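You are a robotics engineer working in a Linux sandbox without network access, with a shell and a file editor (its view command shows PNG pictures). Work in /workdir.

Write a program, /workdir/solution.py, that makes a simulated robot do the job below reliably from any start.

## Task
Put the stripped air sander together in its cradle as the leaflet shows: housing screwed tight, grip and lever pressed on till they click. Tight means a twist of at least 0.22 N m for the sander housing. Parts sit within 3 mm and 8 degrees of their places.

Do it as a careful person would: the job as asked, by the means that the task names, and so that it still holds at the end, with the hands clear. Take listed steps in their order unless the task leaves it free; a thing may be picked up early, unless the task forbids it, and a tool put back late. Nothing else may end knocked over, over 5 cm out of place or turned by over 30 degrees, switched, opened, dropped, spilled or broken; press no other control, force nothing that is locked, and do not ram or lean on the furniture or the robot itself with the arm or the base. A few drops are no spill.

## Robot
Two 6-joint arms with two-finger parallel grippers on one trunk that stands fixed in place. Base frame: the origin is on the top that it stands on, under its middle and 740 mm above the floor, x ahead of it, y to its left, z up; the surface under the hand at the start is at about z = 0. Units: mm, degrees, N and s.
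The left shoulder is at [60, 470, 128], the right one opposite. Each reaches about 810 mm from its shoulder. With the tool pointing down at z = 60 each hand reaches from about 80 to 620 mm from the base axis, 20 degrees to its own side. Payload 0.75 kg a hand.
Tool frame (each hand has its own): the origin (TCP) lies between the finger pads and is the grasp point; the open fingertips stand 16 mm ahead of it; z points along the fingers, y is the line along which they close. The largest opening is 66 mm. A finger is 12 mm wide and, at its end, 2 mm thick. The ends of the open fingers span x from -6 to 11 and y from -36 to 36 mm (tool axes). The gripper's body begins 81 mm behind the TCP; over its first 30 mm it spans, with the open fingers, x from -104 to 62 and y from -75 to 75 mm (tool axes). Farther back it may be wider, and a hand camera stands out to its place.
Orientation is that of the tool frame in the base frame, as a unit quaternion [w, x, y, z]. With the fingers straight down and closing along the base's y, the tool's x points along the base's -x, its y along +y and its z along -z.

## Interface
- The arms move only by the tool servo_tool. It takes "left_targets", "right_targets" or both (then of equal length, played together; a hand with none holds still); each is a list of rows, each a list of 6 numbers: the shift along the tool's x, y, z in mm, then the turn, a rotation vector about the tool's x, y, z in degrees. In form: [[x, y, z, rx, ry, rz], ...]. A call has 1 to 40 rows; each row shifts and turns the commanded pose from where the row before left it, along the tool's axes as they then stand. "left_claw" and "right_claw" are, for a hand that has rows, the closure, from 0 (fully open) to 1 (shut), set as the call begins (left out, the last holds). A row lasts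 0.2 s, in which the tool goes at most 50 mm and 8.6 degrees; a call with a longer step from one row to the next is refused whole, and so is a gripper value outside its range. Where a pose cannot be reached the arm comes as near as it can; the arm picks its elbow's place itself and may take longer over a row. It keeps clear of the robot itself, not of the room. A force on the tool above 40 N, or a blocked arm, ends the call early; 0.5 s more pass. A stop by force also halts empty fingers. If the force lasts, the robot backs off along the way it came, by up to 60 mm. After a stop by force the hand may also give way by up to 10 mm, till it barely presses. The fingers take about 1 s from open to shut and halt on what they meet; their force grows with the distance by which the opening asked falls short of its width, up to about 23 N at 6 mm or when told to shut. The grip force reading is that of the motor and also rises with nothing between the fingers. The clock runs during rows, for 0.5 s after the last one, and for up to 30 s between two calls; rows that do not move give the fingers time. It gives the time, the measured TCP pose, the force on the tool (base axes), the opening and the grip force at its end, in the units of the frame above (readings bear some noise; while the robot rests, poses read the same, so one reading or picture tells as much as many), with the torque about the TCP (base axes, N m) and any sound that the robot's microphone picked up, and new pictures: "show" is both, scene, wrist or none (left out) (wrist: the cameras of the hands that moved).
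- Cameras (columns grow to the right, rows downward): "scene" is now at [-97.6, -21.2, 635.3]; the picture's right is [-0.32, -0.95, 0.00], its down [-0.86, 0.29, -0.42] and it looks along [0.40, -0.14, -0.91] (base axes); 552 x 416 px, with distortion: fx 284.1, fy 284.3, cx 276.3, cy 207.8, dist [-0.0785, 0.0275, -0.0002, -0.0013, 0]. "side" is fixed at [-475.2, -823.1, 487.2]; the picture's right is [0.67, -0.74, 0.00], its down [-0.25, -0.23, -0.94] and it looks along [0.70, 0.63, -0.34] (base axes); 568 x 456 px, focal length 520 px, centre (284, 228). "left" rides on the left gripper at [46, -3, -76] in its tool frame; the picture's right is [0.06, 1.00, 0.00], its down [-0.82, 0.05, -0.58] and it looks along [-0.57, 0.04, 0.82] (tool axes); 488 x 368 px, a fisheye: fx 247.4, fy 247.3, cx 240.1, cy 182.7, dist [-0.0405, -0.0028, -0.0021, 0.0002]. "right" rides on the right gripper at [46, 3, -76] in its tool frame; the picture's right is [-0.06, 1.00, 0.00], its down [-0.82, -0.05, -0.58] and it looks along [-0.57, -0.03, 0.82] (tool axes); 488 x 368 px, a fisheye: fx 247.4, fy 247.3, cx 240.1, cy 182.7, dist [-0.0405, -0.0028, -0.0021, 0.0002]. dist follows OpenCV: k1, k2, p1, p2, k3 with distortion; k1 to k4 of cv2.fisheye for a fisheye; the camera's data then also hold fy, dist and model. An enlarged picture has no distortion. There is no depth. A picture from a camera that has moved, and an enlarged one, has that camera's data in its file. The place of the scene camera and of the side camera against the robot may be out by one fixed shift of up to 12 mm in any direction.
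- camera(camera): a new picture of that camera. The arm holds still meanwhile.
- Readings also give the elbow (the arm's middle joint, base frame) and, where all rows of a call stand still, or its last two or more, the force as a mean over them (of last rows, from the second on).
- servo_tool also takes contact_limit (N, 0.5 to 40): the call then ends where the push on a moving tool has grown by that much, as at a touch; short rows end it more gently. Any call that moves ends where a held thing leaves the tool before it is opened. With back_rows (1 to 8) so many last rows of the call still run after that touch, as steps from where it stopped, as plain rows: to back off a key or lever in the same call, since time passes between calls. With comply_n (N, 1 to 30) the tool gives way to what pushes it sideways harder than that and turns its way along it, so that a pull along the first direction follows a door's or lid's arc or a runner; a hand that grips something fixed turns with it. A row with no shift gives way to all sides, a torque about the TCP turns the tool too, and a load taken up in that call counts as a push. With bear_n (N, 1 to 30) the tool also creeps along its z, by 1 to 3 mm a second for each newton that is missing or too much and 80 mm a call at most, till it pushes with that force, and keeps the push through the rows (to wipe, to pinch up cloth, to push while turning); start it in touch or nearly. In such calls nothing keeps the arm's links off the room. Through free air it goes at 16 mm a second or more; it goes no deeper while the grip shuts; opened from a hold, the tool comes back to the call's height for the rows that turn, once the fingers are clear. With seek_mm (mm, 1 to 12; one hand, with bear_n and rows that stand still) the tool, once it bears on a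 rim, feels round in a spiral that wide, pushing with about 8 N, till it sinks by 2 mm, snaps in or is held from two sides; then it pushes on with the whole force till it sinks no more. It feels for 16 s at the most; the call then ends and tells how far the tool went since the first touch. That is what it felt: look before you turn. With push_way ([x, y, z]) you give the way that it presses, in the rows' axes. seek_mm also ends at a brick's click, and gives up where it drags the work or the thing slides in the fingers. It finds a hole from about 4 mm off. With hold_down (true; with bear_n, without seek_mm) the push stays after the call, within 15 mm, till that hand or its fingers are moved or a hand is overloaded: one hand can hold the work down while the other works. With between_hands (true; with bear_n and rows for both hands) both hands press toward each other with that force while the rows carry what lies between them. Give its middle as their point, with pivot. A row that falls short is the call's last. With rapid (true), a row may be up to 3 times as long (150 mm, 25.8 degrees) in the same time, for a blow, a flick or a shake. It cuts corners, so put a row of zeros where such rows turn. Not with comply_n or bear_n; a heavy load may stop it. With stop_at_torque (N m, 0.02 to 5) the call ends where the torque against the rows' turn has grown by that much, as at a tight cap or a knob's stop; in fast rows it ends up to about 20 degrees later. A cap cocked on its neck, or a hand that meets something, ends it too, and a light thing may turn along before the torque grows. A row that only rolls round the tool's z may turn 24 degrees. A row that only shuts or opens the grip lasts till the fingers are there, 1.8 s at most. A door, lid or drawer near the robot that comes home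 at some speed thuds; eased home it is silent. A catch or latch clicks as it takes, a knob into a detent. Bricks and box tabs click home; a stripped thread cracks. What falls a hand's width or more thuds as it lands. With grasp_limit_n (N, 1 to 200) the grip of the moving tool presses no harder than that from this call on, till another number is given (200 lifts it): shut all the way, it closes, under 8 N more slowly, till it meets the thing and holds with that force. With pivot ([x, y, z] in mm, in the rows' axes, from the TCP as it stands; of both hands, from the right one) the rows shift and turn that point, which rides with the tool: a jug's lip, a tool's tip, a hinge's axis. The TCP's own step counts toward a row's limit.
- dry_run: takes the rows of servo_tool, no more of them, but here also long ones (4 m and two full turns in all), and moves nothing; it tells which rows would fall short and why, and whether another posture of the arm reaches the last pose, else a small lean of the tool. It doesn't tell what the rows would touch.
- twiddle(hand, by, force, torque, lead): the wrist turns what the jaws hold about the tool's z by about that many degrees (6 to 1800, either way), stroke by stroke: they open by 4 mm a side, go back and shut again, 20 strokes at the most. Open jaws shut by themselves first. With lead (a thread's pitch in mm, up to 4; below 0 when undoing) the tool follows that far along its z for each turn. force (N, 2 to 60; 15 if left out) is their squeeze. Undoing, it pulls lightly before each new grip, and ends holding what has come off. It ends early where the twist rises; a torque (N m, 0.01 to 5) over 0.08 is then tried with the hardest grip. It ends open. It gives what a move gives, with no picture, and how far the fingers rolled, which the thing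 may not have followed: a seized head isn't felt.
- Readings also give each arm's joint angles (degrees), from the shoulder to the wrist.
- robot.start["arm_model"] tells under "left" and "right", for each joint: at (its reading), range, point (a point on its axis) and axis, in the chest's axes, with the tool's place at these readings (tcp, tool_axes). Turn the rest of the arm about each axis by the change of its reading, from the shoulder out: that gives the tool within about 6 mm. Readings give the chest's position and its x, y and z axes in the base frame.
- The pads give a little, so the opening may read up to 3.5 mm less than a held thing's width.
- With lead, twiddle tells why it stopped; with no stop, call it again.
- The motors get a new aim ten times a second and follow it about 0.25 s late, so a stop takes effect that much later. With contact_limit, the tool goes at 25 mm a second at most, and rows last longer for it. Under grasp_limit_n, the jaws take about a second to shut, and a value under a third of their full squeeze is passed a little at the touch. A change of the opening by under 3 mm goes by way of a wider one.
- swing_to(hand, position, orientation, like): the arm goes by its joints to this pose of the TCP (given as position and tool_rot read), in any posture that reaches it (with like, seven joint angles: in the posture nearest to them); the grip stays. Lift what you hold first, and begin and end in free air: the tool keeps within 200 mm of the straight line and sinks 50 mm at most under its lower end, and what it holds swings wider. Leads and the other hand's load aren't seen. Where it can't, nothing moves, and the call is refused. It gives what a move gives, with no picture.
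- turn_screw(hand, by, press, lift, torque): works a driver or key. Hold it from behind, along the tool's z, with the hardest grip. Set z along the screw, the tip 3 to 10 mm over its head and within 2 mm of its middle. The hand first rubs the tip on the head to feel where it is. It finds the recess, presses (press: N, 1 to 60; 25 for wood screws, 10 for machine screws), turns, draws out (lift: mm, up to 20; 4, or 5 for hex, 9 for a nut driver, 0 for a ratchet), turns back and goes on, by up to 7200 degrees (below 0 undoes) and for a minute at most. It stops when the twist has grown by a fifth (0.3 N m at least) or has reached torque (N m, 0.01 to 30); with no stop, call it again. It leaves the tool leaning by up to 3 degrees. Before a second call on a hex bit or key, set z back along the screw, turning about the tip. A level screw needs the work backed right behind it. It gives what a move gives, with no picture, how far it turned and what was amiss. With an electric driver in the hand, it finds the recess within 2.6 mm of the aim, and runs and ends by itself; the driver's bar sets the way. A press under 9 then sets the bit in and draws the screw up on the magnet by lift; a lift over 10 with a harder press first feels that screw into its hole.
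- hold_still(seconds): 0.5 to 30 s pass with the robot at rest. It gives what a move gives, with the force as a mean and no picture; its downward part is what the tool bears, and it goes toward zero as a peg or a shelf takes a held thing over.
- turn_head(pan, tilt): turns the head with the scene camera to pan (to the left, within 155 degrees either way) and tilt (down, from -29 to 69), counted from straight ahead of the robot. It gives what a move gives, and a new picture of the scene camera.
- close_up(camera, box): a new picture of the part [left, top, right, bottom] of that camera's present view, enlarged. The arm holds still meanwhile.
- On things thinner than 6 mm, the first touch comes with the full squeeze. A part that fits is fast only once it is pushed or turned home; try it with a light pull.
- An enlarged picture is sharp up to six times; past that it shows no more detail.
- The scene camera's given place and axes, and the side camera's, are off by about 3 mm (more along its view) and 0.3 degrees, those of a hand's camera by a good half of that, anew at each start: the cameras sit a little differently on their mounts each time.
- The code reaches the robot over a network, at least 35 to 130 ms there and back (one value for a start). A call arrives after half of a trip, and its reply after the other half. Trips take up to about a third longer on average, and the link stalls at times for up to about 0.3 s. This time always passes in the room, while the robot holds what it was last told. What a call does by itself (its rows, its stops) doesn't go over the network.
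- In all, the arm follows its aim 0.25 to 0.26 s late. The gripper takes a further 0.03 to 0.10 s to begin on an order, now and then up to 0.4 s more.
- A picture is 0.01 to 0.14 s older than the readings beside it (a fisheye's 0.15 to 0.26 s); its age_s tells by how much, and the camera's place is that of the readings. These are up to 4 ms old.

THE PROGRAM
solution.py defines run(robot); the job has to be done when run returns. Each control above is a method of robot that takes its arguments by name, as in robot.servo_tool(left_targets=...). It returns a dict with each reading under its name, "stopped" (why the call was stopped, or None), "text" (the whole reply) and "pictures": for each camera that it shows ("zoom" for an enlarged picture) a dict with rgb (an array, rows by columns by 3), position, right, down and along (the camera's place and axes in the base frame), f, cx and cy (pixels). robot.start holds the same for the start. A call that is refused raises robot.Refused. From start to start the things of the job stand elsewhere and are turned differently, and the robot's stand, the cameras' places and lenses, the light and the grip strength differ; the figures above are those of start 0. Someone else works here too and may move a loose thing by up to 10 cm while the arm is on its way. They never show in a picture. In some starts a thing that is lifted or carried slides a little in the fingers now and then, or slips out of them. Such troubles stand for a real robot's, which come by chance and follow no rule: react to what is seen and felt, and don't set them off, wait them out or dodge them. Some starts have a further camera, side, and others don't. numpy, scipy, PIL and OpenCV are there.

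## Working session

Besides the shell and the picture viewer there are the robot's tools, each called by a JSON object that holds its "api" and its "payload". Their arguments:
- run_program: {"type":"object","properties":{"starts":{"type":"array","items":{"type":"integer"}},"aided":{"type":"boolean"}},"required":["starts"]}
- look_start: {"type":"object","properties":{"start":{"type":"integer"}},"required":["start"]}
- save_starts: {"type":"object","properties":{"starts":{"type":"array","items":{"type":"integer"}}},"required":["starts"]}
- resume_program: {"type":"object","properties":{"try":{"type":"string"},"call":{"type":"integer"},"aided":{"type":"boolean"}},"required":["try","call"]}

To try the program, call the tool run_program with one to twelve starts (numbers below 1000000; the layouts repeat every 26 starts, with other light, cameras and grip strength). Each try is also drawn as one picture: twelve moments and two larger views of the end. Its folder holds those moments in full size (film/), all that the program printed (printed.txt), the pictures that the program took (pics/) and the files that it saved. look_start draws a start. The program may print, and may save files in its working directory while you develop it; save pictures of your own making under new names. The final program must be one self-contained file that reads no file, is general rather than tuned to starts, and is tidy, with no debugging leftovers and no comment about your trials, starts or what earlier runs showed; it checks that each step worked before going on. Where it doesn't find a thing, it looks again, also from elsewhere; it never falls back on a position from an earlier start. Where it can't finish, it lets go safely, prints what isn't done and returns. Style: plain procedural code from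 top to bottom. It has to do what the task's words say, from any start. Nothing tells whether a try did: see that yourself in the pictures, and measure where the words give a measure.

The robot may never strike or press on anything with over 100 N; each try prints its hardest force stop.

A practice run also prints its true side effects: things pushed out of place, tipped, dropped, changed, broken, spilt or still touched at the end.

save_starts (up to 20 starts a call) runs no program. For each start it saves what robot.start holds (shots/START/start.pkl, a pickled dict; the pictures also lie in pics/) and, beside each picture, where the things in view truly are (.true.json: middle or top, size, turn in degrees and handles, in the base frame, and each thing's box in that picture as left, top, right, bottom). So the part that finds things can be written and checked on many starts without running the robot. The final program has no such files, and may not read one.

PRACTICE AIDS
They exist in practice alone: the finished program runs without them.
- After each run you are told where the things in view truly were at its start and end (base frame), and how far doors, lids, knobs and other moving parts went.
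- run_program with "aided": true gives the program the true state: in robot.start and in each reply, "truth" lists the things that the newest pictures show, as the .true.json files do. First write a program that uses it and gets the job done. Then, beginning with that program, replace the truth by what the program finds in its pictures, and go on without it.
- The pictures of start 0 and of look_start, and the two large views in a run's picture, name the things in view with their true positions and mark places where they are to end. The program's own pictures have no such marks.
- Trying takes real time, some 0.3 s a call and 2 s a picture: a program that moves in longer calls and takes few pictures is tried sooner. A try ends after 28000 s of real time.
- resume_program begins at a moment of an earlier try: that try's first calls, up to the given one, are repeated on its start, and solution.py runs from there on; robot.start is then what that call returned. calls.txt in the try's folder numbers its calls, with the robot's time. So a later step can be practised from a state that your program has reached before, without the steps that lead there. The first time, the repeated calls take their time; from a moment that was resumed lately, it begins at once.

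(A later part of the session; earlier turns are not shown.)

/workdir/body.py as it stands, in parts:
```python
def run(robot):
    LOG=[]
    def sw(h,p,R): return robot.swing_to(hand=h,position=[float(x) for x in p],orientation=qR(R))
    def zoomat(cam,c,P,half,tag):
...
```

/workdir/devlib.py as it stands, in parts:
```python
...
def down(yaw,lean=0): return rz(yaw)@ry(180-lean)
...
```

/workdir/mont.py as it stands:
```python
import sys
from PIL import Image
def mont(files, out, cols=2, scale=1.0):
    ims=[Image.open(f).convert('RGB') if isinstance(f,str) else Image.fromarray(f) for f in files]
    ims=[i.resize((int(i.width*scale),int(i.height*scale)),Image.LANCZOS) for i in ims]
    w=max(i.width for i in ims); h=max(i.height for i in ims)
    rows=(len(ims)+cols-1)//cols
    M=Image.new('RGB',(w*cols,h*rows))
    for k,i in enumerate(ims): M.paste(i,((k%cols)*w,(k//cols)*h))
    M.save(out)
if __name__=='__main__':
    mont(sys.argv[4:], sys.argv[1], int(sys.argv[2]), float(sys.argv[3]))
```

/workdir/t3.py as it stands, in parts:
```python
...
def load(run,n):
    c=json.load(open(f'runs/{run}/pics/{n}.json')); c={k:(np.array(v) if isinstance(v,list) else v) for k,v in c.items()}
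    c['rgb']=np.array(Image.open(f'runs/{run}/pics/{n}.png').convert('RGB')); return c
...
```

View /workdir/tmp/a.png

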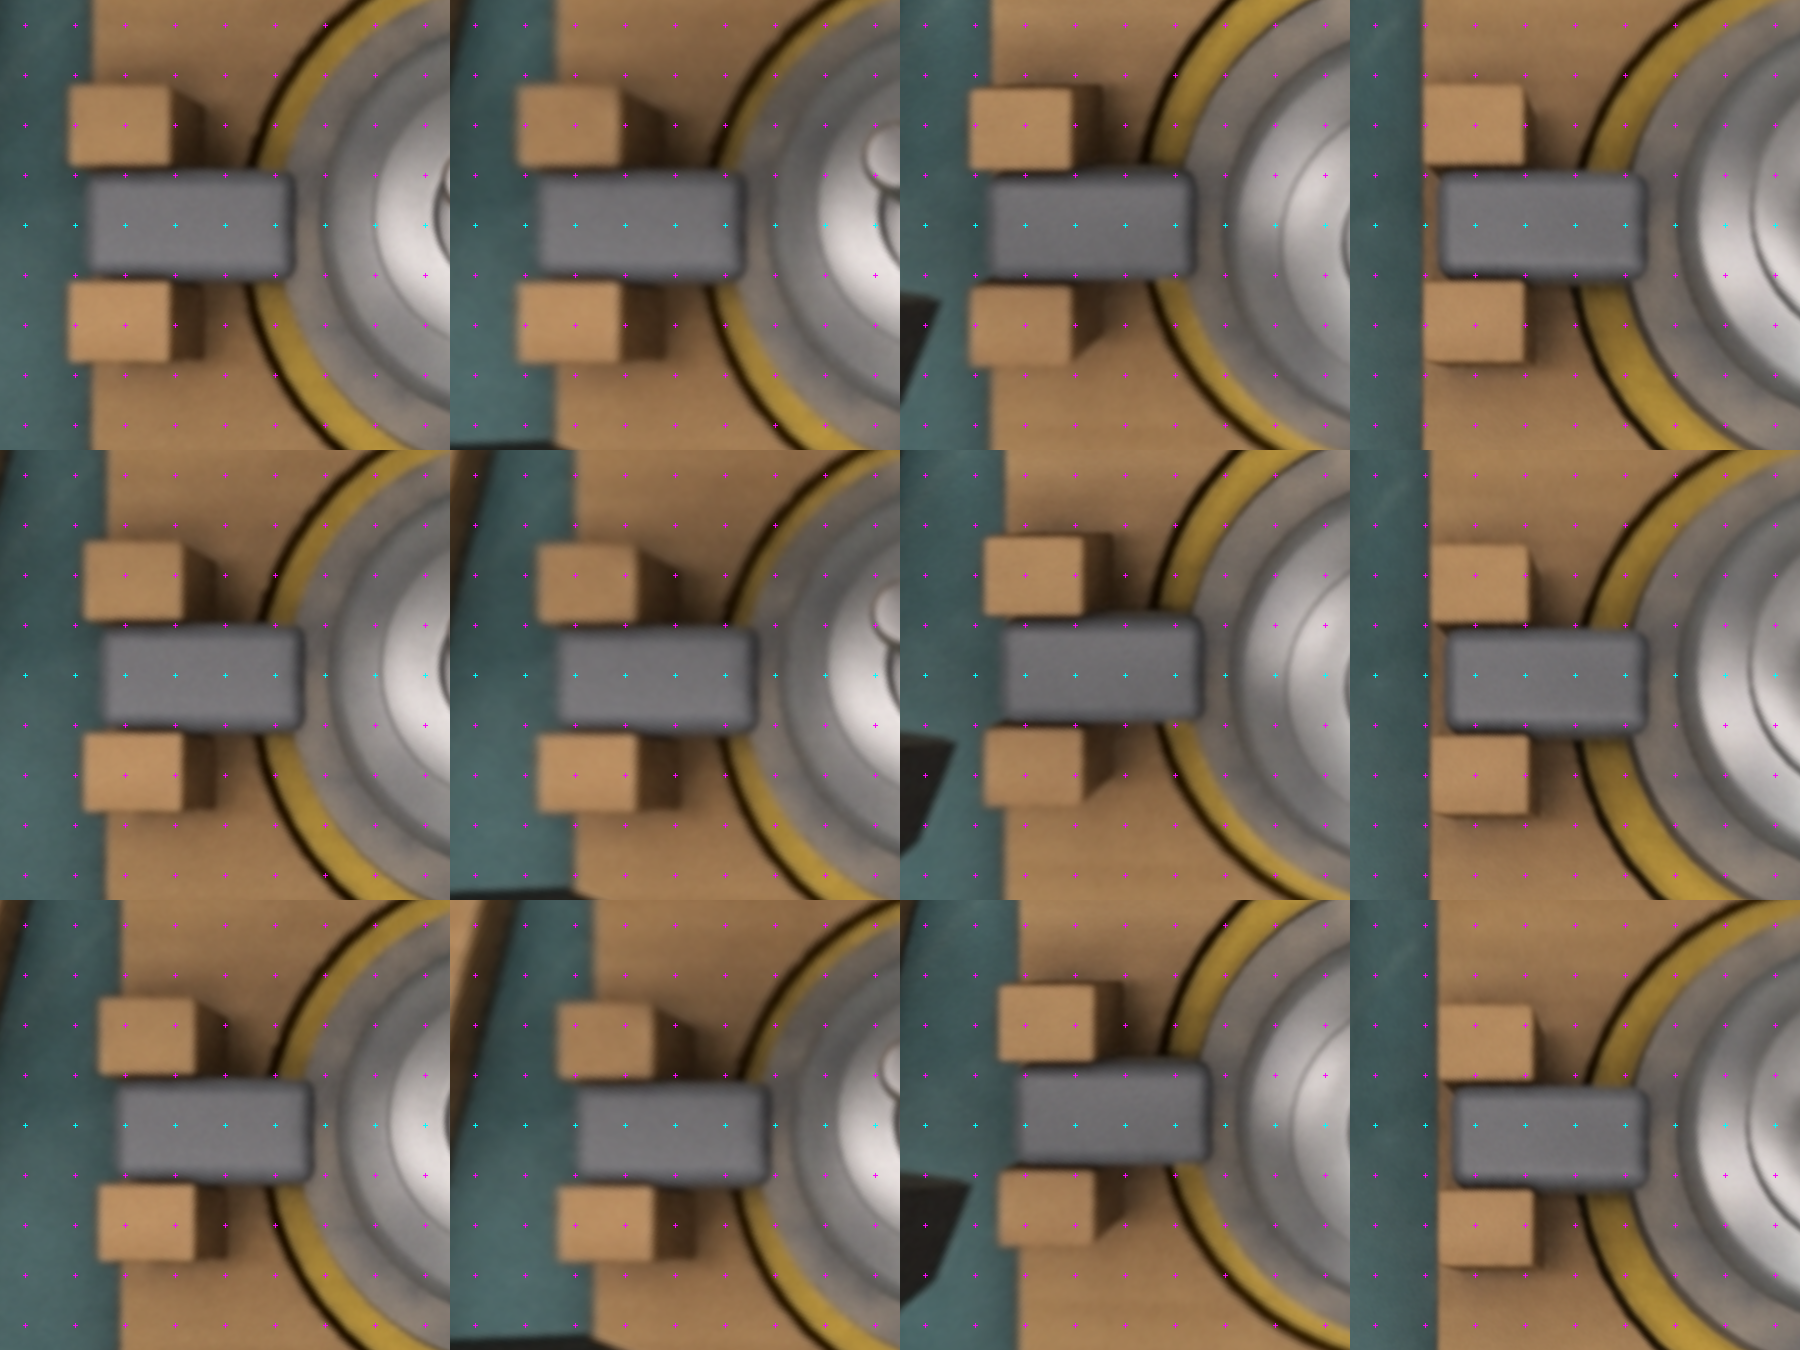

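```bash
mkdir -p /workdir/src; cd /workdir; cat > src/a_geom.py <<'E'
"""Assemble the air sander.

Every thing has a small model of its edges.  The head camera finds the things roughly; the hand
cameras measure them, and the part in the fingers, right before each grasp and each insertion.
Lengths are in mm, angles in degrees, poses are 4 x 4 matrices in the base frame.
"""
import itertools

import cv2
import numpy as np
from scipy.optimize import least_squares
from scipy.spatial import ConvexHull
from scipy.spatial.transform import Rotation


# ---------------------------------------------------------------- poses and arm geometry

SIDE = {'left': -1, 'right': 1}
UP = np.array([0.0, 0.0, 1.0])
TIP = np.array([3.7, 0.0, 15.2])        # middle between the fingertips' ends, in the tool frame
inv = np.linalg.inv
norm = np.linalg.norm


def turn(vector):
    return cv2.Rodrigues(np.radians(np.asarray(vector, float)))[0]


def turn_vector(R):
    return Rotation.from_matrix(R[:3, :3]).as_rotvec(degrees=True)


def ry(angle):
    return turn([0, angle, 0])


def rz(angle):
    return turn([0, 0, angle])


def frame(R=np.eye(3), p=(0, 0, 0)):
    T = np.eye(4)
    T[:3, :3], T[:3, 3] = R, p
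    return T


def flat(x=0.0, y=0.0, z=0.0, yaw=0.0):
    return frame(rz(yaw), (x, y, z))


def apply(T, points):
    return np.asarray(points, float) @ T[:3, :3].T + T[:3, 3]


def moved(T, step):
    """T shifted by step[:3] and turned about its own origin by step[3:], both in base axes."""
    return frame(turn(step[3:]) @ T[:3, :3], T[:3, 3] + step[:3])


def raised(T, dz):
    return frame(T[:3, :3], T[:3, 3] + dz * UP)


def between(A, B):
    """The step that takes pose A to pose B."""
    return np.r_[B[:3, 3] - A[:3, 3], turn_vector(B[:3, :3] @ A[:3, :3].T)]


def wrap(angle, period=360.0):
    return (angle + period / 2) % period - period / 2


def yaw_of(T):
    return np.degrees(np.arctan2(T[1, 0], T[0, 0]))


def tilt_of(T):
    return np.degrees(np.arccos(np.clip(T[2, 2], -1, 1)))


def tool_at(tip, yaw, lean=0.0):
    """Tool pose with the fingertips at tip, facing yaw, the fingers leaning forward from straight down."""
    R = rz(yaw) @ ry(180 - lean)
    return frame(R, np.asarray(tip, float) - R @ TIP)


def shoulder(hand):
    return np.array([60.0, -470.0 * SIDE[hand], 128.0])


def bearing_from(hand, point):
    d = np.asarray(point)[:2] - shoulder(hand)[:2]
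    return np.degrees(np.arctan2(d[1], d[0]))


def forward(hand, q):
    s = SIDE[hand]
    R = rz(s * q[0]) @ ry(q[1])
    p = shoulder(hand) + R @ [60, 0, 300]
    R = R @ ry(q[2])
    p = p + R @ [0, 0, 300]
    R = R @ rz(s * q[3]) @ ry(q[4]) @ rz(s * q[5])
    return frame(R, p + R @ [0, 0, 199.8])


def inverse(hand, T):
    """Joint angles for a tool pose, with the elbow up; beyond reach, those of the stretched arm."""
    s, upper = SIDE[hand], np.hypot(60, 300)
    wrist = T[:3, 3] - 199.8 * T[:3, 2] - shoulder(hand)
    bend = np.arccos(np.clip((wrist @ wrist - upper ** 2 - 300 ** 2) / (600 * upper), -1, 1))
    rise = np.arctan2(norm(wrist[:2]), wrist[2]) - np.arctan2(300 * np.sin(bend), upper + 300 * np.cos(bend))
    base, lift, elbow = np.degrees([np.arctan2(wrist[1], wrist[0]), rise - np.arctan2(60, 300),
                                    bend + np.arctan2(60, 300)])
    a, b, c = Rotation.from_matrix((rz(base) @ ry(lift + elbow)).T @ T[:3, :3]).as_euler('ZYZ', degrees=True)
    return np.array([s * base, lift, elbow, s * a, b, s * c])


def jacobian(pose_of, q):
    T = pose_of(q)
    return np.stack([between(T, pose_of(q + 0.01 * d)) / 0.01 for d in np.eye(6)], 1)


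E
cat > src/b_models.py <<'E'
# ---------------------------------------------------------------- models of the things
# An edge is (points, tangents, colour): it runs counter-clockwise round a patch that has more of
# that colour than its surroundings (None: any contrast).  A contour is the outline of a convex
# shape, which depends on the eye.  Solids hide what lies behind them.

WOOD = (0.9, 0.0, -0.6)
YELLOW = (0.2, 0.5, -0.8)
RED = (0.6, -0.7, -0.3)
BRIGHT = (0.45, 0.45, 0.45)
DARK = (-0.45, -0.45, -0.45)
GREY = (0.9, -0.8, 0.0)


def minus(colour):
    return tuple(-c for c in colour)


def ring(r, z, x=0.0, y=0.0, n=48):
    a = np.linspace(0, 2 * np.pi, n, endpoint=False)
    return np.stack([x + r * np.cos(a), y + r * np.sin(a), np.full(n, float(z))], 1)


def corners(x0, x1, y0, y1, z):
    return np.array([[x0, y0, z], [x1, y0, z], [x1, y1, z], [x0, y1, z]], float)


def block(x0, x1, y0, y1, z0, z1):
    return np.vstack([corners(x0, x1, y0, y1, z0), corners(x0, x1, y0, y1, z1)])


def drum(*profile, x=0.0, n=72):
    return np.vstack([ring(r, z, x, n=n) for r, z in profile])


def circle(r, z, colour, x=0.0, y=0.0):
    points = ring(r, z, x, y, int(np.clip(4 * r, 16, 110)))
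    along = np.roll(points, -1, 0) - np.roll(points, 1, 0)
    return points, along / norm(along, axis=1)[:, None], colour


def polyline(points, colour, pitch, closed=True):
    points = np.array(points, float)
    if closed:
        points = np.vstack([points, points[:1]])
    steps = np.diff(points, axis=0)
    ends = np.r_[0, np.cumsum(norm(steps, axis=1))]
    count = max(2, round(ends[-1] / pitch))
    at = (np.arange(count) + 0.5) * ends[-1] / count
    k = np.searchsorted(ends, at) - 1
    along = steps[k] / norm(steps[k], axis=1)[:, None]
    return points[k] + along * (at - ends[k])[:, None], along, colour


def model(edges=(), contours=(), solids=(), **facts):
    return dict(edges=list(edges), contours=list(contours), **facts,
                solids=[np.unique(ConvexHull(s).equations.round(5), axis=0) for s in solids])


def board(length, width, top, more=(), solids=()):
    a, b = length / 2, width / 2
    return model([polyline(corners(-a, a, -b, b, top), WOOD, 4), *more], solids=solids)


def plate_edges(middle):
    return [circle(24.75, 9, YELLOW), middle, circle(2.9, 9, DARK, 20.5)]


def slot_edges():
    slot = [[15.3, 2.3, 22], [6.85, 2.3, 22], [6.85, -2.3, 22], [15.3, -2.3, 22]]
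    return [polyline(apply(flat(yaw=a), slot), DARK, 1.2, False) for a in SLOTS]


def finger_outline(gap, side):
    """Corners of one finger: along its far inner edge, its end and its near outer edge."""
    far, near = TIP + [-5, gap / 2 - 0.15, 0], TIP + [5, gap / 2 - 0.15, 0]
    outer = near + [0, 1.55, 0]
    return np.array([far + [-10.6, 2.95, -30], far, near, outer, outer + [5.6, 14.7, -30]]) * [1, side, 1]


def hand_model(gap):
    edges, solids = [], []
    for side in (1, -1):
        edges.append(polyline(finger_outline(gap, side)[::side], None, 1.0, False))
        wedge = np.vstack([corners(-1.3, 8.7, -0.15, 1.4, 15.2), corners(-26, 22, 6.5, 36, -55)])
        solids.append((wedge + [0, gap / 2, 0]) * [1, side, 1])
    return model(edges, solids=solids)


SLOTS = (36, 108, 180, 252, 324)
PLATE = drum((25, 0.3), (25, 8.7))
MODELS = {
    'tray': board(240, 160, 11.4),
    'holder': board(160, 40, 16.5),
    'rest': board(130, 120, 11.4),
    'cradle': board(190, 160, 11.4, solids=[block(-90, -70, -27.6, 27.6, 0, 32)]),
    'foot': model(
        [circle(61.55, 10.1, YELLOW), polyline(corners(-88, -46, -11, 11, 31), minus(WOOD), 3)],
        solids=[drum((52, 12), (52, 24), (38, 36), (26, 47)), block(-88, -46, -11, 11, 16, 31)]),
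    'bearing': model(
        [circle(11.75, 8, RED), circle(7.85, 8, minus(RED)), circle(5.5, 8, DARK)],
        solids=[drum((14, 0), (14, 8))], height=8, width=28),
    'lower plate': model(
        plate_edges(circle(6.2, 9, DARK)), [(PLATE, YELLOW)], [PLATE], height=9, width=50),
    'upper plate': model(
        plate_edges(circle(14.9, 9, None)), [(PLATE, YELLOW)], [PLATE], height=9, width=50),
    'cylinder': model(
        [circle(24.8, 22, DARK), circle(19.5, 22, DARK, -2.5), circle(2.9, 22, DARK, 20.5)],
        [(drum((25, 0.3), (25, 21.7)), DARK)], [drum((25, 0), (25, 22))], height=22, width=50),
    'rotor': model(
        [circle(15.8, 22, minus(WOOD)), circle(5.85, 22, DARK), *slot_edges()],
        solids=[drum((16, 0), (16, 22))], height=22, width=32),
}


def body(kind, T, slack=(0, 0, 0, 0, 0, 0)):
    """A thing at pose T; slack is how far a fit may expect it to be off (mm and degrees, base axes)."""
    return {'kind': kind, 'model': MODELS[kind], 'T': T, 'slack': np.array(slack, float)}


E
cat > src/c_vision.py <<'E'
# ---------------------------------------------------------------- measuring in pictures
# A shot is a set of views (a picture and close-ups of it) that share one camera pose T.

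def camera_pose(view):
    u, _, v = np.linalg.svd(np.stack([view['right'], view['down'], view['along']], 1))
    return frame(u @ v, view['position'])


def project(view, T, points):
    x, y, z = np.moveaxis((points - T[:3, 3]) @ T[:3, :3], -1, 0)
    z = np.maximum(z, 1e-3)
    u, v = x / z, y / z
    r2 = u * u + v * v + 1e-12
    if view.get('model') == 'fisheye':
        angle = np.arctan(np.sqrt(r2))
        scale = angle * np.polyval([*view['dist'][::-1], 1], angle ** 2) / np.sqrt(r2)
        u, v = u * scale, v * scale
    elif view.get('model'):
        k1, k2, p1, p2, k3 = view['dist']
        scale = np.polyval([k3, k2, k1, 1], np.minimum(r2, 2.0))
        u, v = u * scale + 2 * p1 * u * v + p2 * (r2 + 2 * u * u), v * scale + p1 * (r2 + 2 * v * v) + 2 * p2 * u * v
    return np.stack([view['cx'] + view['f'] * u, view['cy'] + view.get('fy', view['f']) * v], -1) - 0.5


def in_picture(view, pixels, margin=3):
    height, width = view['rgb'].shape[:2]
    inside = ((pixels > margin) & (pixels < [width - 1 - margin, height - 1 - margin])).all(-1)
    if view.get('model') == 'fisheye':
        inside &= norm(pixels - [view['cx'], view['cy']], axis=-1) < 0.93 * view['f'] - margin
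    return inside


def sample(view, pixels, blur):
    blur = round(2 * blur) / 2
    if ('blurred', blur) not in view:
        view['blurred', blur] = cv2.GaussianBlur(view['rgb'].astype(np.float32), (0, 0), blur)
    return cv2.remap(view['blurred', blur], pixels.astype(np.float32), None, cv2.INTER_CUBIC,
                     borderMode=cv2.BORDER_REPLICATE)


def contour(shape, eye, colour):
    rays = shape - eye
    ahead = rays.mean(0) / norm(rays.mean(0))
    right = np.cross(ahead, [0.31, 0.95, 0.01])
    seen = np.stack([rays @ right, rays @ np.cross(right, ahead)], 1) / (rays @ ahead)[:, None]
    loop = shape[ConvexHull(seen).vertices]
    return polyline(loop, colour, max(0.8, np.ptp(shape, axis=0).max() / 30))


def hidden(points, eye, thing, margin):
    """Which points the thing's solids, grown by margin, hide from the eye."""
    back = inv(thing['T'])
    points, eye = apply(back, points), apply(back, eye)
    result = np.zeros(len(points), bool)
    for planes in thing['model']['solids']:
        out_at_eye = planes[:, :3] @ eye + planes[:, 3] - margin
        rate = (points - eye) @ planes[:, :3].T
        cross = -out_at_eye / np.where(abs(rate) < 1e-9, 1e-9, rate)
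        result |= np.where(rate < 0, cross, 0).max(1) < np.where(rate >= 0, cross, 1).min(1).clip(max=1)
    return result


def visible_edges(thing, eye, others):
    """Points, tangents, colours and edge numbers of what the eye can see of a thing, in the base frame."""
    local_eye = apply(inv(thing['T']), eye)
    edges = thing['model']['edges'] + [contour(s, local_eye, c) for s, c in thing['model']['contours']]
    points = apply(thing['T'], np.vstack([e[0] for e in edges]))
    tangents = np.vstack([e[1] for e in edges]) @ thing['T'][:3, :3].T
    numbers = np.repeat(np.arange(len(edges)), [len(e[0]) for e in edges])
    colours = np.array([e[2] or (0, 0, 0) for e in edges], float)[numbers]
    seen = ~hidden(points, eye, thing, -0.6)
    for other in others:
        if other is not thing:
            touching = norm(other['T'][:2, 3] - thing['T'][:2, 3]) < 3 and other['kind'] != 'hand'
            seen &= ~hidden(points, eye, other, -0.3 if touching else 1.0)
    return points[seen], tangents[seen], colours[seen], numbers[seen]


def find_edges(view, T, points, tangents, colours, reach):
    """Look across each model edge, about reach mm each way, for the edge in the picture.

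    Gives the distance to it (mm), how that changes as the point moves, the picture's scale there
    (pixels per mm), whether the point is in the picture, and whether an edge was found.
    """
    at = project(view, T, points)
    slope = np.stack([(project(view, T, points + 0.01 * d) - at) / 0.01 for d in np.eye(3)], 2)
    along = np.einsum('nij,nj->ni', slope, tangents)
    along /= norm(along, axis=1)[:, None] + 1e-9
    across = np.stack([-along[:, 1], along[:, 0]], 1)
    rate = np.einsum('ni,nij->nj', across, slope)
    scale = norm(rate, axis=1) + 1e-9
    inside = in_picture(view, at)
    if not inside.any():
        return np.zeros(len(at)), rate, scale, inside, inside
    span = float(np.clip(reach * np.median(scale[inside]), 2.0, 40))
    offsets = np.arange(-np.ceil(span) - 1.5, np.ceil(span) + 1.6, 0.5)
    line = at[:, None] + offsets[None, :, None] * across[:, None]
    profile = sum(sample(view, line + k * along[:, None], max(1.0, span / 10)) for k in (-1.5, 0, 1.5)) / 3
    change, offsets = profile[:, :-2] - profile[:, 2:], offsets[1:-1]
    strength = np.where(colours.any(1)[:, None], np.einsum('nsc,nc->ns', change, colours), 0.8 * norm(change, axis=2))
    a, b, c = strength[:, :-2], strength[:, 1:-1], strength[:, 2:]
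    peaks = (b >= a) & (b > c) & (b > 2.5 / max(1.0, span / 10))
    merit = peaks * np.sqrt(np.maximum(b, 0)) * np.exp(-0.5 * (offsets[1:-1] / (0.8 * span)) ** 2)
    best = (np.arange(len(at)), merit.argmax(1))
    offset = offsets[1:-1][best[1]] + 0.25 * (a[best] - c[best]) / np.minimum(a[best] - 2 * b[best] + c[best], -1e-6)
    return offset / scale, rate / scale[:, None], scale, inside, inside & peaks[best]


def fit(shot, things, reaches, screens=()):
    """Move the camera and the things, each within its slack, till the models lie on the picture.

    Screens only hide things.  Sets each thing's 'match': the share of its visible edges found in place.
    """
    movers = [shot, *things]
    priors = [m['T'] for m in movers]
    slack = np.concatenate([m['slack'] for m in movers])
    for reach in reaches:
        eye = shot['T'][:3, 3]
        rows, misses, noises = [], [], []
        for k, thing in enumerate(things, 1):
            points, tangents, colours, _ = visible_edges(thing, eye, [*things, *screens])
            thing['match'], thing['seen'] = 0.0, 0
            if len(points) < 3:
                continue
            found = [find_edges(view, shot['T'], points, tangents, colours, reach) for view in shot['views']]
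            sharpest = np.argmax([f[2] * f[3] for f in found], 0), np.arange(len(points))
            miss, rate, scale, inside, good = (np.stack(column)[sharpest] for column in zip(*found))
            noise = 0.06 + 0.35 / scale
            J = np.zeros((len(points), len(slack)))
            J[:, :6] = -np.c_[rate, np.radians(np.cross(points - eye, rate))]
            J[:, 6 * k:6 * k + 6] = np.c_[rate, np.radians(np.cross(points - thing['T'][:3, 3], rate))]
            rows.append(J[good])
            misses.append(miss[good])
            noises.append(noise[good])
            thing['seen'] = int(inside.sum())
            thing['match'] = float((good & (abs(miss) < 2.2 * noise)).sum() / max(thing['seen'], 20))
        if not rows:
            return
        J, miss, noise = np.vstack(rows) * slack, np.concatenate(misses), np.concatenate(noises)
        so_far = np.concatenate([between(p, m['T']) for p, m in zip(priors, movers)]) / np.maximum(slack, 1e-3)
        step = np.zeros(len(slack))
        for width in np.geomspace(1.0, 0.25, 8):
            spread = np.maximum(width * reach, 1.5 * noise)
            weight = (1 + ((miss - J @ step) / spread) ** 2) ** -2 / (2 * spread) ** 2
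            step = np.linalg.solve((J.T * weight) @ J + np.eye(len(slack)), (J.T * weight) @ miss - so_far * (slack > 0))
        for mover, part in zip(movers, (step * slack).reshape(-1, 6)):
            mover['T'] = moved(mover['T'], part)


def scan(view, T, kinds, middle, half, step, yaws=(0,), z=0.0):
    """Match level models against a picture over a square of the table; gives (score, pose), best first."""
    groups = {}
    for kind in kinds:
        for points, tangents, colour in MODELS[kind]['edges']:
            if colour and np.ptp(points[:, 2]) < 0.1:
                groups.setdefault((points[0, 2], colour), []).append(np.c_[points[:, :2], tangents[:, 1], -tangents[:, 0]])
    groups = {key: np.vstack(parts) for key, parts in groups.items()}
    size = int(max(norm(g[:, :2], axis=1).max() for g in groups.values()) / step) + 2
    count = int(half / step)
    axis = np.arange(-count - size, count + size + 1) * step
    x, y = np.meshgrid(middle[0] + axis, middle[1] + axis)
    slopes = {}
    for height, colour in groups:
        pixels = project(view, T, np.dstack([x, y, np.full(x.shape, z + height)]))
        inside = in_picture(view, pixels)
        pitch = np.median(norm(np.diff(pixels, axis=1), axis=2)[inside[:, 1:]]) if inside[:, 1:].any() else 1
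        level = cv2.GaussianBlur(sample(view, pixels, np.clip(0.4 * pitch, 0.5, 8)) @ np.float32(colour), (0, 0), 0.8)
        slope = -np.dstack(np.gradient(level)[::-1]) * inside[..., None]
        slopes[height, colour] = (slope / (norm(slope, axis=2, keepdims=True) + 3)).astype(np.float32)
    scores = np.zeros((len(yaws), 2 * count + 1, 2 * count + 1), np.float32)
    for score, yaw in zip(scores, yaws):
        R = rz(yaw)[:2, :2]
        for key, group in groups.items():
            kernel = np.zeros((2 * size + 1, 2 * size + 1, 2), np.float32)
            column, row = (np.round(group[:, :2] @ R.T / step).astype(int) + size).T
            np.add.at(kernel, (row, column), group[:, 2:] @ R.T)
            score += cv2.matchTemplate(slopes[key], kernel, cv2.TM_CCORR)
    best, which = scores.max(0) / sum(len(g) for g in groups.values()), scores.argmax(0)
    results = []
    for _ in range(5):
        row, column = np.unravel_index(best.argmax(), best.shape)
        if best[row, column] > 0:
            results.append((float(best[row, column]), flat(middle[0] + (column - count) * step,
                                                           middle[1] + (row - count) * step, z, yaws[which[row, column]])))
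        cv2.circle(best, (int(column), int(row)), max(2, size // 2), 0, -1)
    return results


E
cat > lib.py <<'E'
"""dev: load the sources (without the job) for offline tests"""
import glob,pickle,json,time,sys
from PIL import Image
from mont import mont
for f in sorted(glob.glob('/workdir/src/[a-f]_*.py')): exec(compile(open(f).read(),f,'exec'))
exec(open('/workdir/src/x_draw.py').read())
np.set_printoptions(precision=2,suppress=True,linewidth=200)
E
cat > src/x_draw.py <<'E'
def overlay(shot, things, screens=(), which=-1, scale=1, reach=.7):
    view=shot['views'][which]; im=cv2.resize(view['rgb'],None,fx=scale,fy=scale,interpolation=cv2.INTER_CUBIC)
    for t in things:
        P,Tn,col,_=visible_edges(t,shot['T'][:3,3],[*things,*screens])
        if len(P)<3: continue
        miss,rate,sc,inside,good=find_edges(view,shot['T'],P,Tn,col,reach); ok=good&(abs(miss)<2.2*(.06+.35/sc))
        for u,i,o in zip(project(view,shot['T'],P),inside,ok):
            if i: cv2.circle(im,tuple(int(x) for x in ((u+.5)*scale-.5)*16),14,(0,255,0) if o else (255,0,255),-1,cv2.LINE_AA,4)
    return im
E
cat > t13.py <<'E'
from lib import *
ims=[]
for s in range(13):
    S=pickle.load(open(f'shots/{s}/start.pkl','rb')); v=S['pictures']['scene']; T=camera_pose(v); t0=time.time(); out=[]; B=[]
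    for kinds,mid,yaws in((['cradle','foot'],(250,-50),np.arange(0,360,4)),(['tray'],(250,200),np.arange(0,180,3)),(['holder'],(200,-250),np.arange(0,180,3)),(['rest'],(280,-400),np.arange(0,180,4))):
        r=scan(v,T,kinds,mid,260,4,yaws); b=body(kinds[0],r[0][1],(10,10,0,0,0,5)); sh=dict(views=[v],T=T,slack=np.zeros(6)); fit(sh,[b],[8,5,4]); B.append(b)
        out.append(f"{kinds[0]} {r[0][0]:.2f}/{r[1][0]:.2f} {b['T'][:2,3].round()} {yaw_of(b['T']):.1f} m{b['match']:.2f}")
    print(s,*out,round(time.time()-t0,1),sep=' | '); ims.append(overlay(sh,B,reach=3))
mont(ims[:12],'tmp/a.png',4,.85)
E
python3 t13.py
```

```text
0 | cradle 0.58/0.35 [211. -99.] -89.6 m0.93 | tray 0.86/0.54 [235. 152.] 75.4 m0.70 | holder 0.89/0.66 [  54. -222.] 57.7 m1.00 | rest 0.81/0.49 [ 300. -454.] 96.1 m0.96 | 1.1
1 | cradle 0.59/0.38 [265. -99.] -89.7 m0.99 | tray 0.84/0.49 [294. 160.] 103.2 m0.95 | holder 0.89/0.67 [  91. -293.] 94.7 m1.00 | rest 0.83/0.47 [ 271. -479.] 91.8 m0.94 | 1.1
2 | cradle 0.56/0.35 [ 262. -101.] -89.9 m0.97 | tray 0.84/0.53 [289. 168.] 79.2 m0.78 | holder 0.87/0.66 [ 193. -296.] 81.5 m1.00 | rest 0.80/0.48 [ 365. -450.] 102.2 m0.98 | 1.1
3 | cradle 0.57/0.35 [275. -54.] -90.0 m0.98 | tray 0.85/0.74 [296. 182.] 84.0 m0.94 | holder 0.89/0.64 [ 124. -132.] 60.6 m1.00 | rest 0.83/0.45 [ 279. -453.] 110.2 m0.97 | 1.0
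4 | cradle 0.56/0.35 [256. -47.] -89.9 m0.99 | tray 0.82/0.51 [295. 224.] 100.3 m0.87 | holder 0.87/0.65 [ 159. -252.] 84.1 m1.00 | rest 0.80/0.47 [ 242. -457.] 55.4 m0.94 | 1.0
5 | cradle 0.58/0.34 [215. -94.] -90.0 m0.96 | tray 0.86/0.46 [296. 177.] 69.5 m0.98 | holder 0.86/0.64 [ 244. -271.] 69.8 m0.99 | rest 0.80/0.45 [ 260. -452.] 86.4 m0.94 | 1.1
6 | cradle 0.56/0.30 [268. -50.] -90.0 m0.93 | tray 0.84/0.60 [297. 240.] 88.6 m0.77 | holder 0.89/0.65 [ 112. -222.] 88.6 m1.00 | rest 0.81/0.36 [ 293. -463.] 73.8 m0.94 | 1.0
7 | cradle 0.58/0.36 [263. -55.] -89.4 m0.86 | tray 0.85/0.54 [302. 217.] 89.4 m0.77 | holder 0.88/0.64 [ 134. -187.] 113.1 m1.00 | rest 0.82/0.43 [ 290. -448.] 115.5 m0.95 | 1.1
8 | cradle 0.56/0.34 [213. -89.] -90.0 m0.97 | tray 0.85/0.56 [149. 194.] 103.5 m0.97 | holder 0.88/0.66 [  88. -222.] 78.8 m1.00 | rest 0.80/0.44 [ 302. -482.] 101.6 m0.96 | 1.0
9 | cradle 0.54/0.35 [269. -54.] -89.9 m0.98 | tray 0.83/0.54 [219. 218.] 102.5 m0.76 | holder 0.89/0.66 [ 118. -166.] 116.9 m1.00 | rest 0.81/0.50 [ 267. -422.] 94.0 m1.00 | 1.0
10 | cradle 0.57/0.30 [261. -44.] -90.0 m0.91 | tray 0.88/0.51 [239. 225.] 71.9 m0.98 | holder 0.86/0.62 [ 157. -185.] 89.5 m0.99 | rest 0.82/0.44 [ 345. -429.] 99.8 m0.93 | 1.0
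11 | cradle 0.58/0.36 [ 261. -100.] -89.8 m0.91 | tray 0.84/0.50 [310. 155.] 82.6 m0.77 | holder 0.88/0.66 [ 129. -300.] 53.4 m1.00 | rest 0.81/0.53 [ 357. -476.] 92.4 m0.93 | 1.0
12 | cradle 0.57/0.35 [263. -50.] -89.9 m0.98 | tray 0.87/0.64 [192. 194.] 96.2 m0.93 | holder 0.90/0.65 [  90. -137.] 68.4 m1.00 | rest 0.83/0.48 [ 278. -425.] 89.7 m0.94 | 1.0
```

```bash
cd /workdir; cat > src/d_arm.py <<'E'
# ---------------------------------------------------------------- moving an arm
# An arm is a dict.  'q' are its joint readings, 'aim' the joint angles it was last told to hold.
# Its joints sag and stick, so each aim leads the wanted angle by a learned amount.

STICK = np.array([0.08, 0.10, 0.10, 0.08, 0.08, 0.12])      # scatter of a joint that is moved
FINE = np.array([0.4, 0.4, 0.8, 0.6, 0.6, 0.7])
ROUGH = np.array([1.5, 1.5, 2.0, 1.0, 1.0, 1.5])


class Stuck(Exception):
    """A step cannot be done."""


def new_arm(robot, hand):
    arm = {'robot': robot, 'hand': hand, 'errors': np.zeros(14), 'fix': np.zeros(6), 'sag': np.zeros(6),
           'stick': np.zeros(6), 'lens': robot.start['pictures'][hand], 'held': None}
    note(arm, robot.start)
    arm['mount'] = inv(forward(hand, arm['q'])) @ camera_pose(arm['lens'])
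    return arm


def note(arm, reply):
    """Take over the readings of a reply; the tool's position refines the coarser joint angles."""
    hand = arm['hand']
    q = np.delete(np.array(reply[hand + '_joint angles'], float), 2)
    J = jacobian(lambda a: forward(hand, a), q)[:3]
    miss = reply[hand + '_position'] - forward(hand, q)[:3, 3]
    arm['q'] = q + J.T @ np.linalg.solve(J @ J.T + 9 * np.eye(3), miss)
    arm['gap'] = reply[hand + '_finger_gap']
    return reply


def levers(q):
    """How far the wrist is out from the shoulder and from the elbow, level."""
    fore = 300 * np.sin(np.radians(q[1] + q[2]))
    return (ry(q[1]) @ [60, 0, 300])[0] + fore, fore


def joint_errors(errors, q):
    return errors[:6] + np.r_[0, errors[6:8] * np.array(levers(q)) / 400, 0, 0, 0]


def model_pose(hand, errors, q):
    return forward(hand, q + joint_errors(errors, q)) @ frame(turn(errors[11:14]), errors[8:11])


def tool_pose(arm, q=None):
    """Where the tool truly is: the calibrated model with the correction from the last look."""
    return moved(model_pose(arm['hand'], arm['errors'], arm['q'] if q is None else q), arm['fix'])


def joints_for(arm, T):
    errors = arm['errors']
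    q = inverse(arm['hand'], moved(T, -arm['fix']) @ inv(frame(turn(errors[11:14]), errors[8:11])))
    return q - joint_errors(errors, q - errors[:6])


def lead(arm, q, way):
    """How far the aim must lie from q for joints that move up (1), down (-1) or rest free of load (0)."""
    out, fore = levers(q)
    sag = np.array([0, 0.0026 * out, 0.0016 * fore, 0, 0.1, 0]) + arm['sag']
    stick = np.array([0.3, 0.1 + 0.0013 * out, 0.42, 0.2, 0.15, 0.4]) + arm['stick']
    return way * np.maximum(stick, 0.05) - sag


def send(arm, aims, **options):
    """Play joint aims, one a row where they are close enough."""
    hand, rows = arm['hand'], []
    for aim in aims:
        whole = between(forward(hand, arm['aim']), forward(hand, aim))
        parts = int(max(norm(whole[:3]) / 42, abs(aim - arm['aim']).sum() / 8.4 if norm(whole[3:]) > 8.3 else 0)) + 1
        for q in np.linspace(arm['aim'], aim, parts + 1)[1:]:
            step = inv(arm['told']) @ forward(hand, q)
            row = np.r_[step[:3, 3].round(1), turn_vector(step).round(2)]
            arm['told'] = arm['told'] @ frame(turn(row[3:]), row[:3])
            rows.append(row.tolist())
        arm['aim'] = aim
    for first in range(0, len(rows), 40):
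        reply = note(arm, arm['robot'].servo_tool(**{hand + '_targets': rows[first:first + 40]}, **options))
        if reply['stopped']:
            print('   stopped:', reply['stopped'])
            assume_rest(arm)
            break
    return reply


def assume_rest(arm):
    arm['aim'] = arm['q'] + lead(arm, arm['q'], 0)
    arm['told'] = forward(arm['hand'], arm['aim'])


def swing(arm, T):
    """Go to a pose through free air; this also makes the arm's aim known exactly."""
    q = joints_for(arm, T)
    aim = q + lead(arm, q, 0)
    told = forward(arm['hand'], aim)
    x, y, z, w = Rotation.from_matrix(told[:3, :3]).as_quat()
    note(arm, arm['robot'].swing_to(hand=arm['hand'], position=told[:3, 3].tolist(), orientation=[w, x, y, z],
                                    like=np.insert(aim, 2, 0).tolist()))
    arm['aim'], arm['told'] = aim, told


def aims_along(arm, path):
    """Aims that take the joints along a path: each first takes up its play.  Also their last ways."""
    steps = np.diff([arm['q'], *path], axis=0)
    way, ways = np.zeros(6), []
    for step in steps:
        way = np.where(abs(step) > 0.004, np.sign(step), way)
        ways.append(way)
    return [arm['q'] + lead(arm, arm['q'], ways[0])] + [q + lead(arm, q, w) for q, w in zip(path, ways)], way


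def drive(arm, path):
    """Follow a joint path in free air, come to rest without creep, and learn from where the joints stop."""
    aims, way = aims_along(arm, path)
    end = path[-1]
    if send(arm, aims + [aims[-1], aims[-1], end + lead(arm, end, 0)])['stopped']:
        return
    miss = (arm['q'] - end).clip(-1.5, 1.5) * (way != 0)
    arm['sag'] += np.where(np.isin(range(6), (1, 2, 4)), 0.55, 0.3) * miss
    arm['stick'] = (arm['stick'] - 0.25 * way * miss).clip(-0.4, 0.6)


def path_through(arm, poses, pace):
    """Joint path along straight lines of the fingertips, at most about pace mm a row, easing in and out."""
    stops = [tool_pose(arm), *poses]
    angles = [arm['q']] + [joints_for(arm, T) for T in poses]
    tips = np.array([apply(T, TIP) for T in stops])
    lengths = np.maximum(norm(np.diff(tips, axis=0), axis=1), 4 * abs(np.diff(angles, axis=0)).max(1))
    ends = np.r_[0, np.cumsum(lengths + 1e-6)]
    count = int(1.3 * ends[-1] / pace) + 2
    t = np.arange(1, count + 1) / count
    path = []
    for at in ends[-1] * (0.4 * t + 0.6 * t * t * (3 - 2 * t)):
        k = min(np.searchsorted(ends, at), len(poses))
        share = (at - ends[k - 1]) / (ends[k] - ends[k - 1])
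        R = tool_pose(arm, angles[k - 1] + share * (angles[k] - angles[k - 1]))[:3, :3]
        path.append(joints_for(arm, frame(R, tips[k - 1] + share * (tips[k] - tips[k - 1]) - R @ TIP)))
    return path


def move(arm, *poses, pace=30):
    drive(arm, path_through(arm, poses, pace))


def best_step(J, miss, tolerance):
    """The joint step that best removes a miss, leaving joints alone whose sticking would do more harm."""
    J, miss = J / tolerance[:, None], miss / tolerance
    options = []
    for chosen in itertools.product((False, True), repeat=6):
        used = J * chosen
        step = np.linalg.solve(used.T @ used + 0.02 * np.eye(6), used.T @ miss)
        options.append((norm(miss - J @ step) ** 2 + norm(used * STICK) ** 2, step))
    return min(options, key=lambda option: option[0])[1]


def settle(arm, goal, point=frame(p=TIP), tolerance=FINE, tries=10):
    """Bring the tool to goal in small steps; what counts is the miss of point, a pose in the tool frame."""
    for _ in range(tries):
        miss = between(tool_pose(arm) @ point, goal @ point)
        if (abs(miss) < tolerance).all():
            return True
        step = best_step(jacobian(lambda q: tool_pose(arm, q) @ point, arm['q']), miss, tolerance)
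        if not step.any():
            return True
        count = int(max(norm(miss[:3]) / 4, abs(step).max() / 2)) + 2
        drive(arm, np.linspace(arm['q'], arm['q'] + step, count + 1)[1:])
    return False


def set_fingers(arm, opening):
    closure = float(np.clip(1 - opening / 66.4, 0, 1)) if opening < 66 else 0.0
    return send(arm, [arm['aim']] * int(3 + abs(opening - arm['gap']) / 16), **{arm['hand'] + '_claw': closure})


E
cat > src/e_look.py <<'E'
# ---------------------------------------------------------------- looking and calibrating

CALIBRATED = (1.5, 1.5, 1.5, 0.3, 0.3, 0.3)
RIGID = (0, 0, 0, 0, 0, 0)


def enlarge(robot, camera, lens, T, middle, radius):
    """A close-up of a ball in the camera's view."""
    height, width = lens['rgb'].shape[:2]
    pixels = project(lens, T, middle + apply(frame(T[:3, :3]), ring(radius, 0, n=12)))
    centre = (pixels.min(0) + pixels.max(0)) / 2
    half = np.clip(np.ptp(pixels, axis=0).max() / 2, 35, height / 2 - 1)
    centre = np.clip(centre, half, np.array([width, height]) - half)
    box = np.r_[centre - half, centre + half].astype(int).tolist()
    return robot.close_up(camera=camera, box=box)['pictures']['zoom']


def look(arm, *details):
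    """A shot from the hand camera, with a close-up for each (point, radius)."""
    robot, hand = arm['robot'], arm['hand']
    T = tool_pose(arm) @ arm['mount']
    views = [robot.camera(camera=hand)['pictures'][hand]]
    views += [enlarge(robot, hand, arm['lens'], T, np.asarray(point, float), radius) for point, radius in details]
    return {'views': views, 'T': T, 'slack': np.array(CALIBRATED)}


def hand_in(arm, shot):
    return {'kind': 'hand', 'model': hand_model(arm['gap']), 'T': shot['T'] @ inv(arm['mount']), 'slack': np.zeros(6)}


def believe(arm, shot):
    """Correct the arm's model so that it agrees with the camera pose that a fit has found."""
    arm['fix'] = between(model_pose(arm['hand'], arm['errors'], arm['q']), shot['T'] @ inv(arm['mount']))


def find_fingertips(arm):
    """The camera is not quite where it is said to be: measure it against the fingers."""
    shot = dict(look(arm, (apply(tool_pose(arm), TIP), 42)), slack=np.zeros(6))
    fingers = dict(hand_in(arm, shot), slack=np.array([4, 4, 4, 0, 0, 0.0]))
    fit(shot, [fingers], (4, 3, 2, 1, 0.5, 0.4, 0.4))
    if fingers['match'] > 0.6:
        arm['mount'] = inv(fingers['T']) @ shot['T']
    return fingers['match'] > 0.6


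def viewpoint(point, yaw, lean, distance):
    """A tool pose from which the hand camera has a clear view of a point that far ahead."""
    R = rz(yaw) @ ry(180 - lean)
    return frame(R, np.asarray(point, float) - R @ [8 - 0.17 * distance, 0, distance])


def sight_board(arm, kinds, T, spread):
    """Where the camera is against a board that should lie within spread of T; None if it isn't seen."""
    shot = look(arm, (T[:3, 3], 135))
    screens = [hand_in(arm, shot)]
    for _, guess in scan(shot['views'][0], shot['T'], kinds, T[:2, 3], spread, 3, yaw_of(T) + np.arange(-9, 10, 1.5))[:2]:
        trial = dict(shot, T=T @ inv(guess) @ shot['T'], slack=np.array([25, 25, 12, 4, 4, 4.0]))
        screens = [hand_in(arm, trial)]
        things = [body(kind, T) for kind in kinds]
        fit(trial, things, (10, 8, 6, 4, 3, 2, 1.2, 0.8, 0.8), screens)
        if things[0]['match'] > 0.7:
            return inv(T) @ trial['T']
    return None


def calibrate(arm, boards, sightings):
    """Find the joints' errors and the boards' places that explain all sightings (name, q, camera on board)."""
    names = sorted({name for name, _, _ in sightings})
    expected = np.r_[1, 1.5, 1.5, 2, 2, 2, 0.5, 0.5, 0.5, 0.5, 0.8, 0.2, 0.2, 0.2, [8, 8, 1] * len(names)]

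    def placed(x):
        return {name: moved(boards[name], [dx, dy, 0, 0, 0, da]) for name, (dx, dy, da) in zip(names, x[14:].reshape(-1, 3))}

    def misses(x):
        places = placed(x)
        steps = [between(model_pose(arm['hand'], x[:14], q) @ arm['mount'] @ inv(seen), places[name])
                 for name, q, seen in sightings]
        return np.r_[(np.array(steps) / [0.5, 0.5, 0.5, 0.2, 0.2, 0.15]).ravel(), x / expected]

    result = least_squares(misses, np.zeros(len(expected)), loss='soft_l1', f_scale=2, max_nfev=30)
    arm['errors'], arm['fix'] = result.x[:14], np.zeros(6)
    return placed(result.x)


E
cat > src/x_dev.py <<'E'
import pickle, time, base64, zlib
from PIL import Image
np.set_printoptions(precision=2,suppress=True,linewidth=200)
DEV=dict(n=0,calls=0,log=[],t=0,tag='')
_fit=fit
def slim(shot): return dict(shot,views=[{k:v for k,v in w.items() if isinstance(k,str)} for w in shot['views']])
def bare(t): return {k:v for k,v in t.items() if k!='model'}
def fit(shot,things,reaches,screens=()):
    before=dict(shot=slim(shot),things=[bare(t) for t in things],reaches=reaches,screens=[bare(t) for t in screens],tag=DEV['tag'],gap=DEV.get('gap'),call=DEV['calls'])
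    _fit(shot,things,reaches,screens)
    DEV['n']+=1; name=f"f{DEV['n']:03d}_{things[-1]['kind'].replace(' ','')}"
    before['after']=dict(T=shot['T'],things=[bare(t) for t in things]); pickle.dump(before,open(name+'.pkl','wb'))
    print(f"   [{name} c{DEV['calls']}] cam",between(before['shot']['T'],shot['T']),*[f"{t['kind']} m{t['match']:.2f}/{t['seen']} {between(b['T'],t['T']) if t['slack'].any() else ''}" for t,b in zip(things,before['things'])])
_hand_model=hand_model
def hand_model(gap): DEV['gap']=gap; return _hand_model(gap)
_drive=drive
def drive(arm,path):
    q0=arm['q'].copy(); _drive(arm,path); DEV['log'].append((arm['hand'],DEV['tag'],q0,np.array(path),arm['q'].copy(),arm['sag'].copy(),arm['stick'].copy()))
_settle=settle
def settle(arm,goal,point=frame(p=TIP),tolerance=FINE,tries=10):
    c=DEV['calls']; m0=between(tool_pose(arm)@point,goal@point); ok=_settle(arm,goal,point,tolerance,tries)
    print(f"   settle {DEV['calls']-c} {ok}",m0,'->',between(tool_pose(arm)@point,goal@point)); return ok
class Spy:
    def __init__(s,r): s.r=r; s.start=r.start; s.Refused=r.Refused
    def __getattr__(s,name):
        def call(**kw):
            DEV['calls']+=1; r=getattr(s.r,name)(**kw); DEV['t']=r.get('time_s',DEV['t']); DEV['last']=r
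            if 'truth' in r: DEV['truth']=r['truth']
            extra=[l for l in r['text'].split('\n') if not l.startswith(('time_s','left','right','chest','head pan','taken'))]
            if extra and name not in('camera','close_up'): print(f"   <{name} c{DEV['calls']}>",*extra,sep=' | ')
            return r
        return call
_run=run
def run(robot):
    t0=time.time()
    try: _run(Spy(robot))
    finally:
        pickle.dump(DEV['log'],open('drives.pkl','wb')); print('real time',round(time.time()-t0),'calls',DEV['calls']); print('.\n'*30)
E
cat > build.py <<'E'
"""python3 build.py [job file] [final]"""
import sys,glob
args=sys.argv[1:]; final='final' in args; job=([a for a in args if a.endswith('.py')] or ['src/g_job.py'])
s=''.join(open(f).read() for f in sorted(glob.glob('src/[a-f]_*.py'))+job)
if not final: s+='\n'+open('src/x_dev.py').read()
open('solution.py','w').write(s); compile(s,'solution.py','exec'); print(len(s.split('\n')),'lines')
E
cat > src/f_survey.py <<'E'
# ---------------------------------------------------------------- finding the way about

PARKED = {'left': tool_at([300, 440, 260], -8), 'right': tool_at([300, -470, 290], 0)}
BOARDS = {'cradle': (['cradle', 'foot'], 360), 'tray': (['tray'], 180), 'holder': (['holder'], 180), 'rest': (['rest'], 180)}


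def find_boards(robot):
    """The boards' places from the head camera, which turns to look again for any that it misses."""
    boards = {}
    for pan, tilt in ((-10, 62), (-35, 60), (25, 60)):
        view = robot.turn_head(pan=pan, tilt=tilt)['pictures']['scene']
        shot = {'views': [view], 'T': camera_pose(view), 'slack': np.zeros(6)}
        for name, (kinds, period) in BOARDS.items():
            if name not in boards:
                for _, guess in scan(view, shot['T'], kinds, (250, -80), 480, 4, np.arange(0, period, 4))[:1]:
                    thing = body(name, guess, (10, 10, 0, 0, 0, 5))
                    fit(shot, [thing], (8, 5, 4))
                    if thing['match'] > 0.55:
                        boards[name] = thing['T']
        if len(boards) == len(BOARDS):
            return boards
    raise Stuck('cannot see the ' + ', '.join(name for name in BOARDS if name not in boards))


def lean_to_reach(hand, point):
    """How far the fingers must lean forward for the arm to work at a point without stretching."""
    return float(np.clip((norm(point[:2] - shoulder(hand)[:2]) - 525) / 3.8, 0, 30))


def survey(arm, boards, views):
    """Calibrate an arm on views (board, turn, distance) of the boards; gives their places as this arm has them."""
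    hand, sightings, places = arm['hand'], [], dict(boards)
    have_fingertips = False
    for name, roll, distance in views:
        middle = places[name][:3, 3]
        lean = lean_to_reach(hand, middle) * 1.2
        move(arm, viewpoint(middle, bearing_from(hand, middle) + roll, lean, distance), pace=36)
        have_fingertips = have_fingertips or find_fingertips(arm)
        seen = sight_board(arm, BOARDS[name][0], places[name], 60)
        if seen is not None:
            sightings.append((name, arm['q'], seen))
            places.update(calibrate(arm, boards, sightings))
    if len(sightings) < 3 or not have_fingertips:
        raise Stuck(f'the {hand} hand camera cannot make out the boards')
    arm['sightings'] = sightings
    return places


E
cat > src/t_cal.py <<'E'
def run(robot):
    left,right=new_arm(robot,'left'),new_arm(robot,'right')
    for arm in(left,right): swing(arm,PARKED[arm['hand']])
    boards=find_boards(robot)
    for arm,views in((left,[('tray',0,230),('tray',-60,170),('cradle',0,200),('cradle',20,150)]),(right,[('rest',0,190),('holder',0,170),('cradle',0,200),('cradle',100,170),('cradle',-100,170)])):
        P=survey(arm,boards,views); print(arm['hand'],arm['errors'])
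        for n,q,seen in arm['sightings']: print(n,P[n][:2,3],round(yaw_of(P[n]),1),between(model_pose(arm['hand'],arm['errors'],q)@arm['mount']@inv(seen),P[n]))
        F=P['cradle']; yaw=bearing_from(arm['hand'],F[:3,3]); lean=lean_to_reach(arm['hand'],F[:3,3]); G=tool_at(F[:3,3]+112*UP,yaw,lean)
        for k,d in enumerate(([30,0,20,0,0,10],[-30,0,20,0,0,-10],[0,30,10,5,0,0],[0,-30,10,-5,0,0])):
            DEV['tag']='rep'; move(arm,moved(G,np.array(d,float))); move(arm,G); settle(arm,G)
            shot=look(arm,(F[:3,3]+30*UP,80)); th=[body('cradle',F),body('foot',F,(.7,.7,0,0,0,0))]
            fit(shot,th,(4,3,2,1,.6,.6),[hand_in(arm,shot)])
        if arm is left:
            T=P['tray']
            for kind,(x,y,a) in (('bearing',(80,-40,0)),('lower plate',(-80,-40,30)),('upper plate',(-80,40,-40)),('cylinder',(0,40,25)),('rotor',(80,40,10))):
                B=flat(*T[:2,3],0,wrap(yaw_of(T)+90,180)-90)@flat(x,y,18,a); h=MODELS[kind]['height']; DEV['tag']='tray'
                G=tool_at(B[:3,3]+(h+12)*UP,yaw+yaw_of(B)+90,lean); move(arm,raised(tool_pose(arm),15),raised(G,30),G)
                shot=look(arm,(B[:3,3]+h/2*UP,MODELS[kind]['width']/2+10)); th=[body('tray',T),body(kind,B,(2,2,0,0,0,3))]
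                fit(shot,th,(3,2,1,.6,.4,.4),[hand_in(arm,shot)])
        move(arm,raised(tool_pose(arm),50),PARKED[arm['hand']])
E
python3 build.py src/t_cal.py
```

```text
796 lines
```

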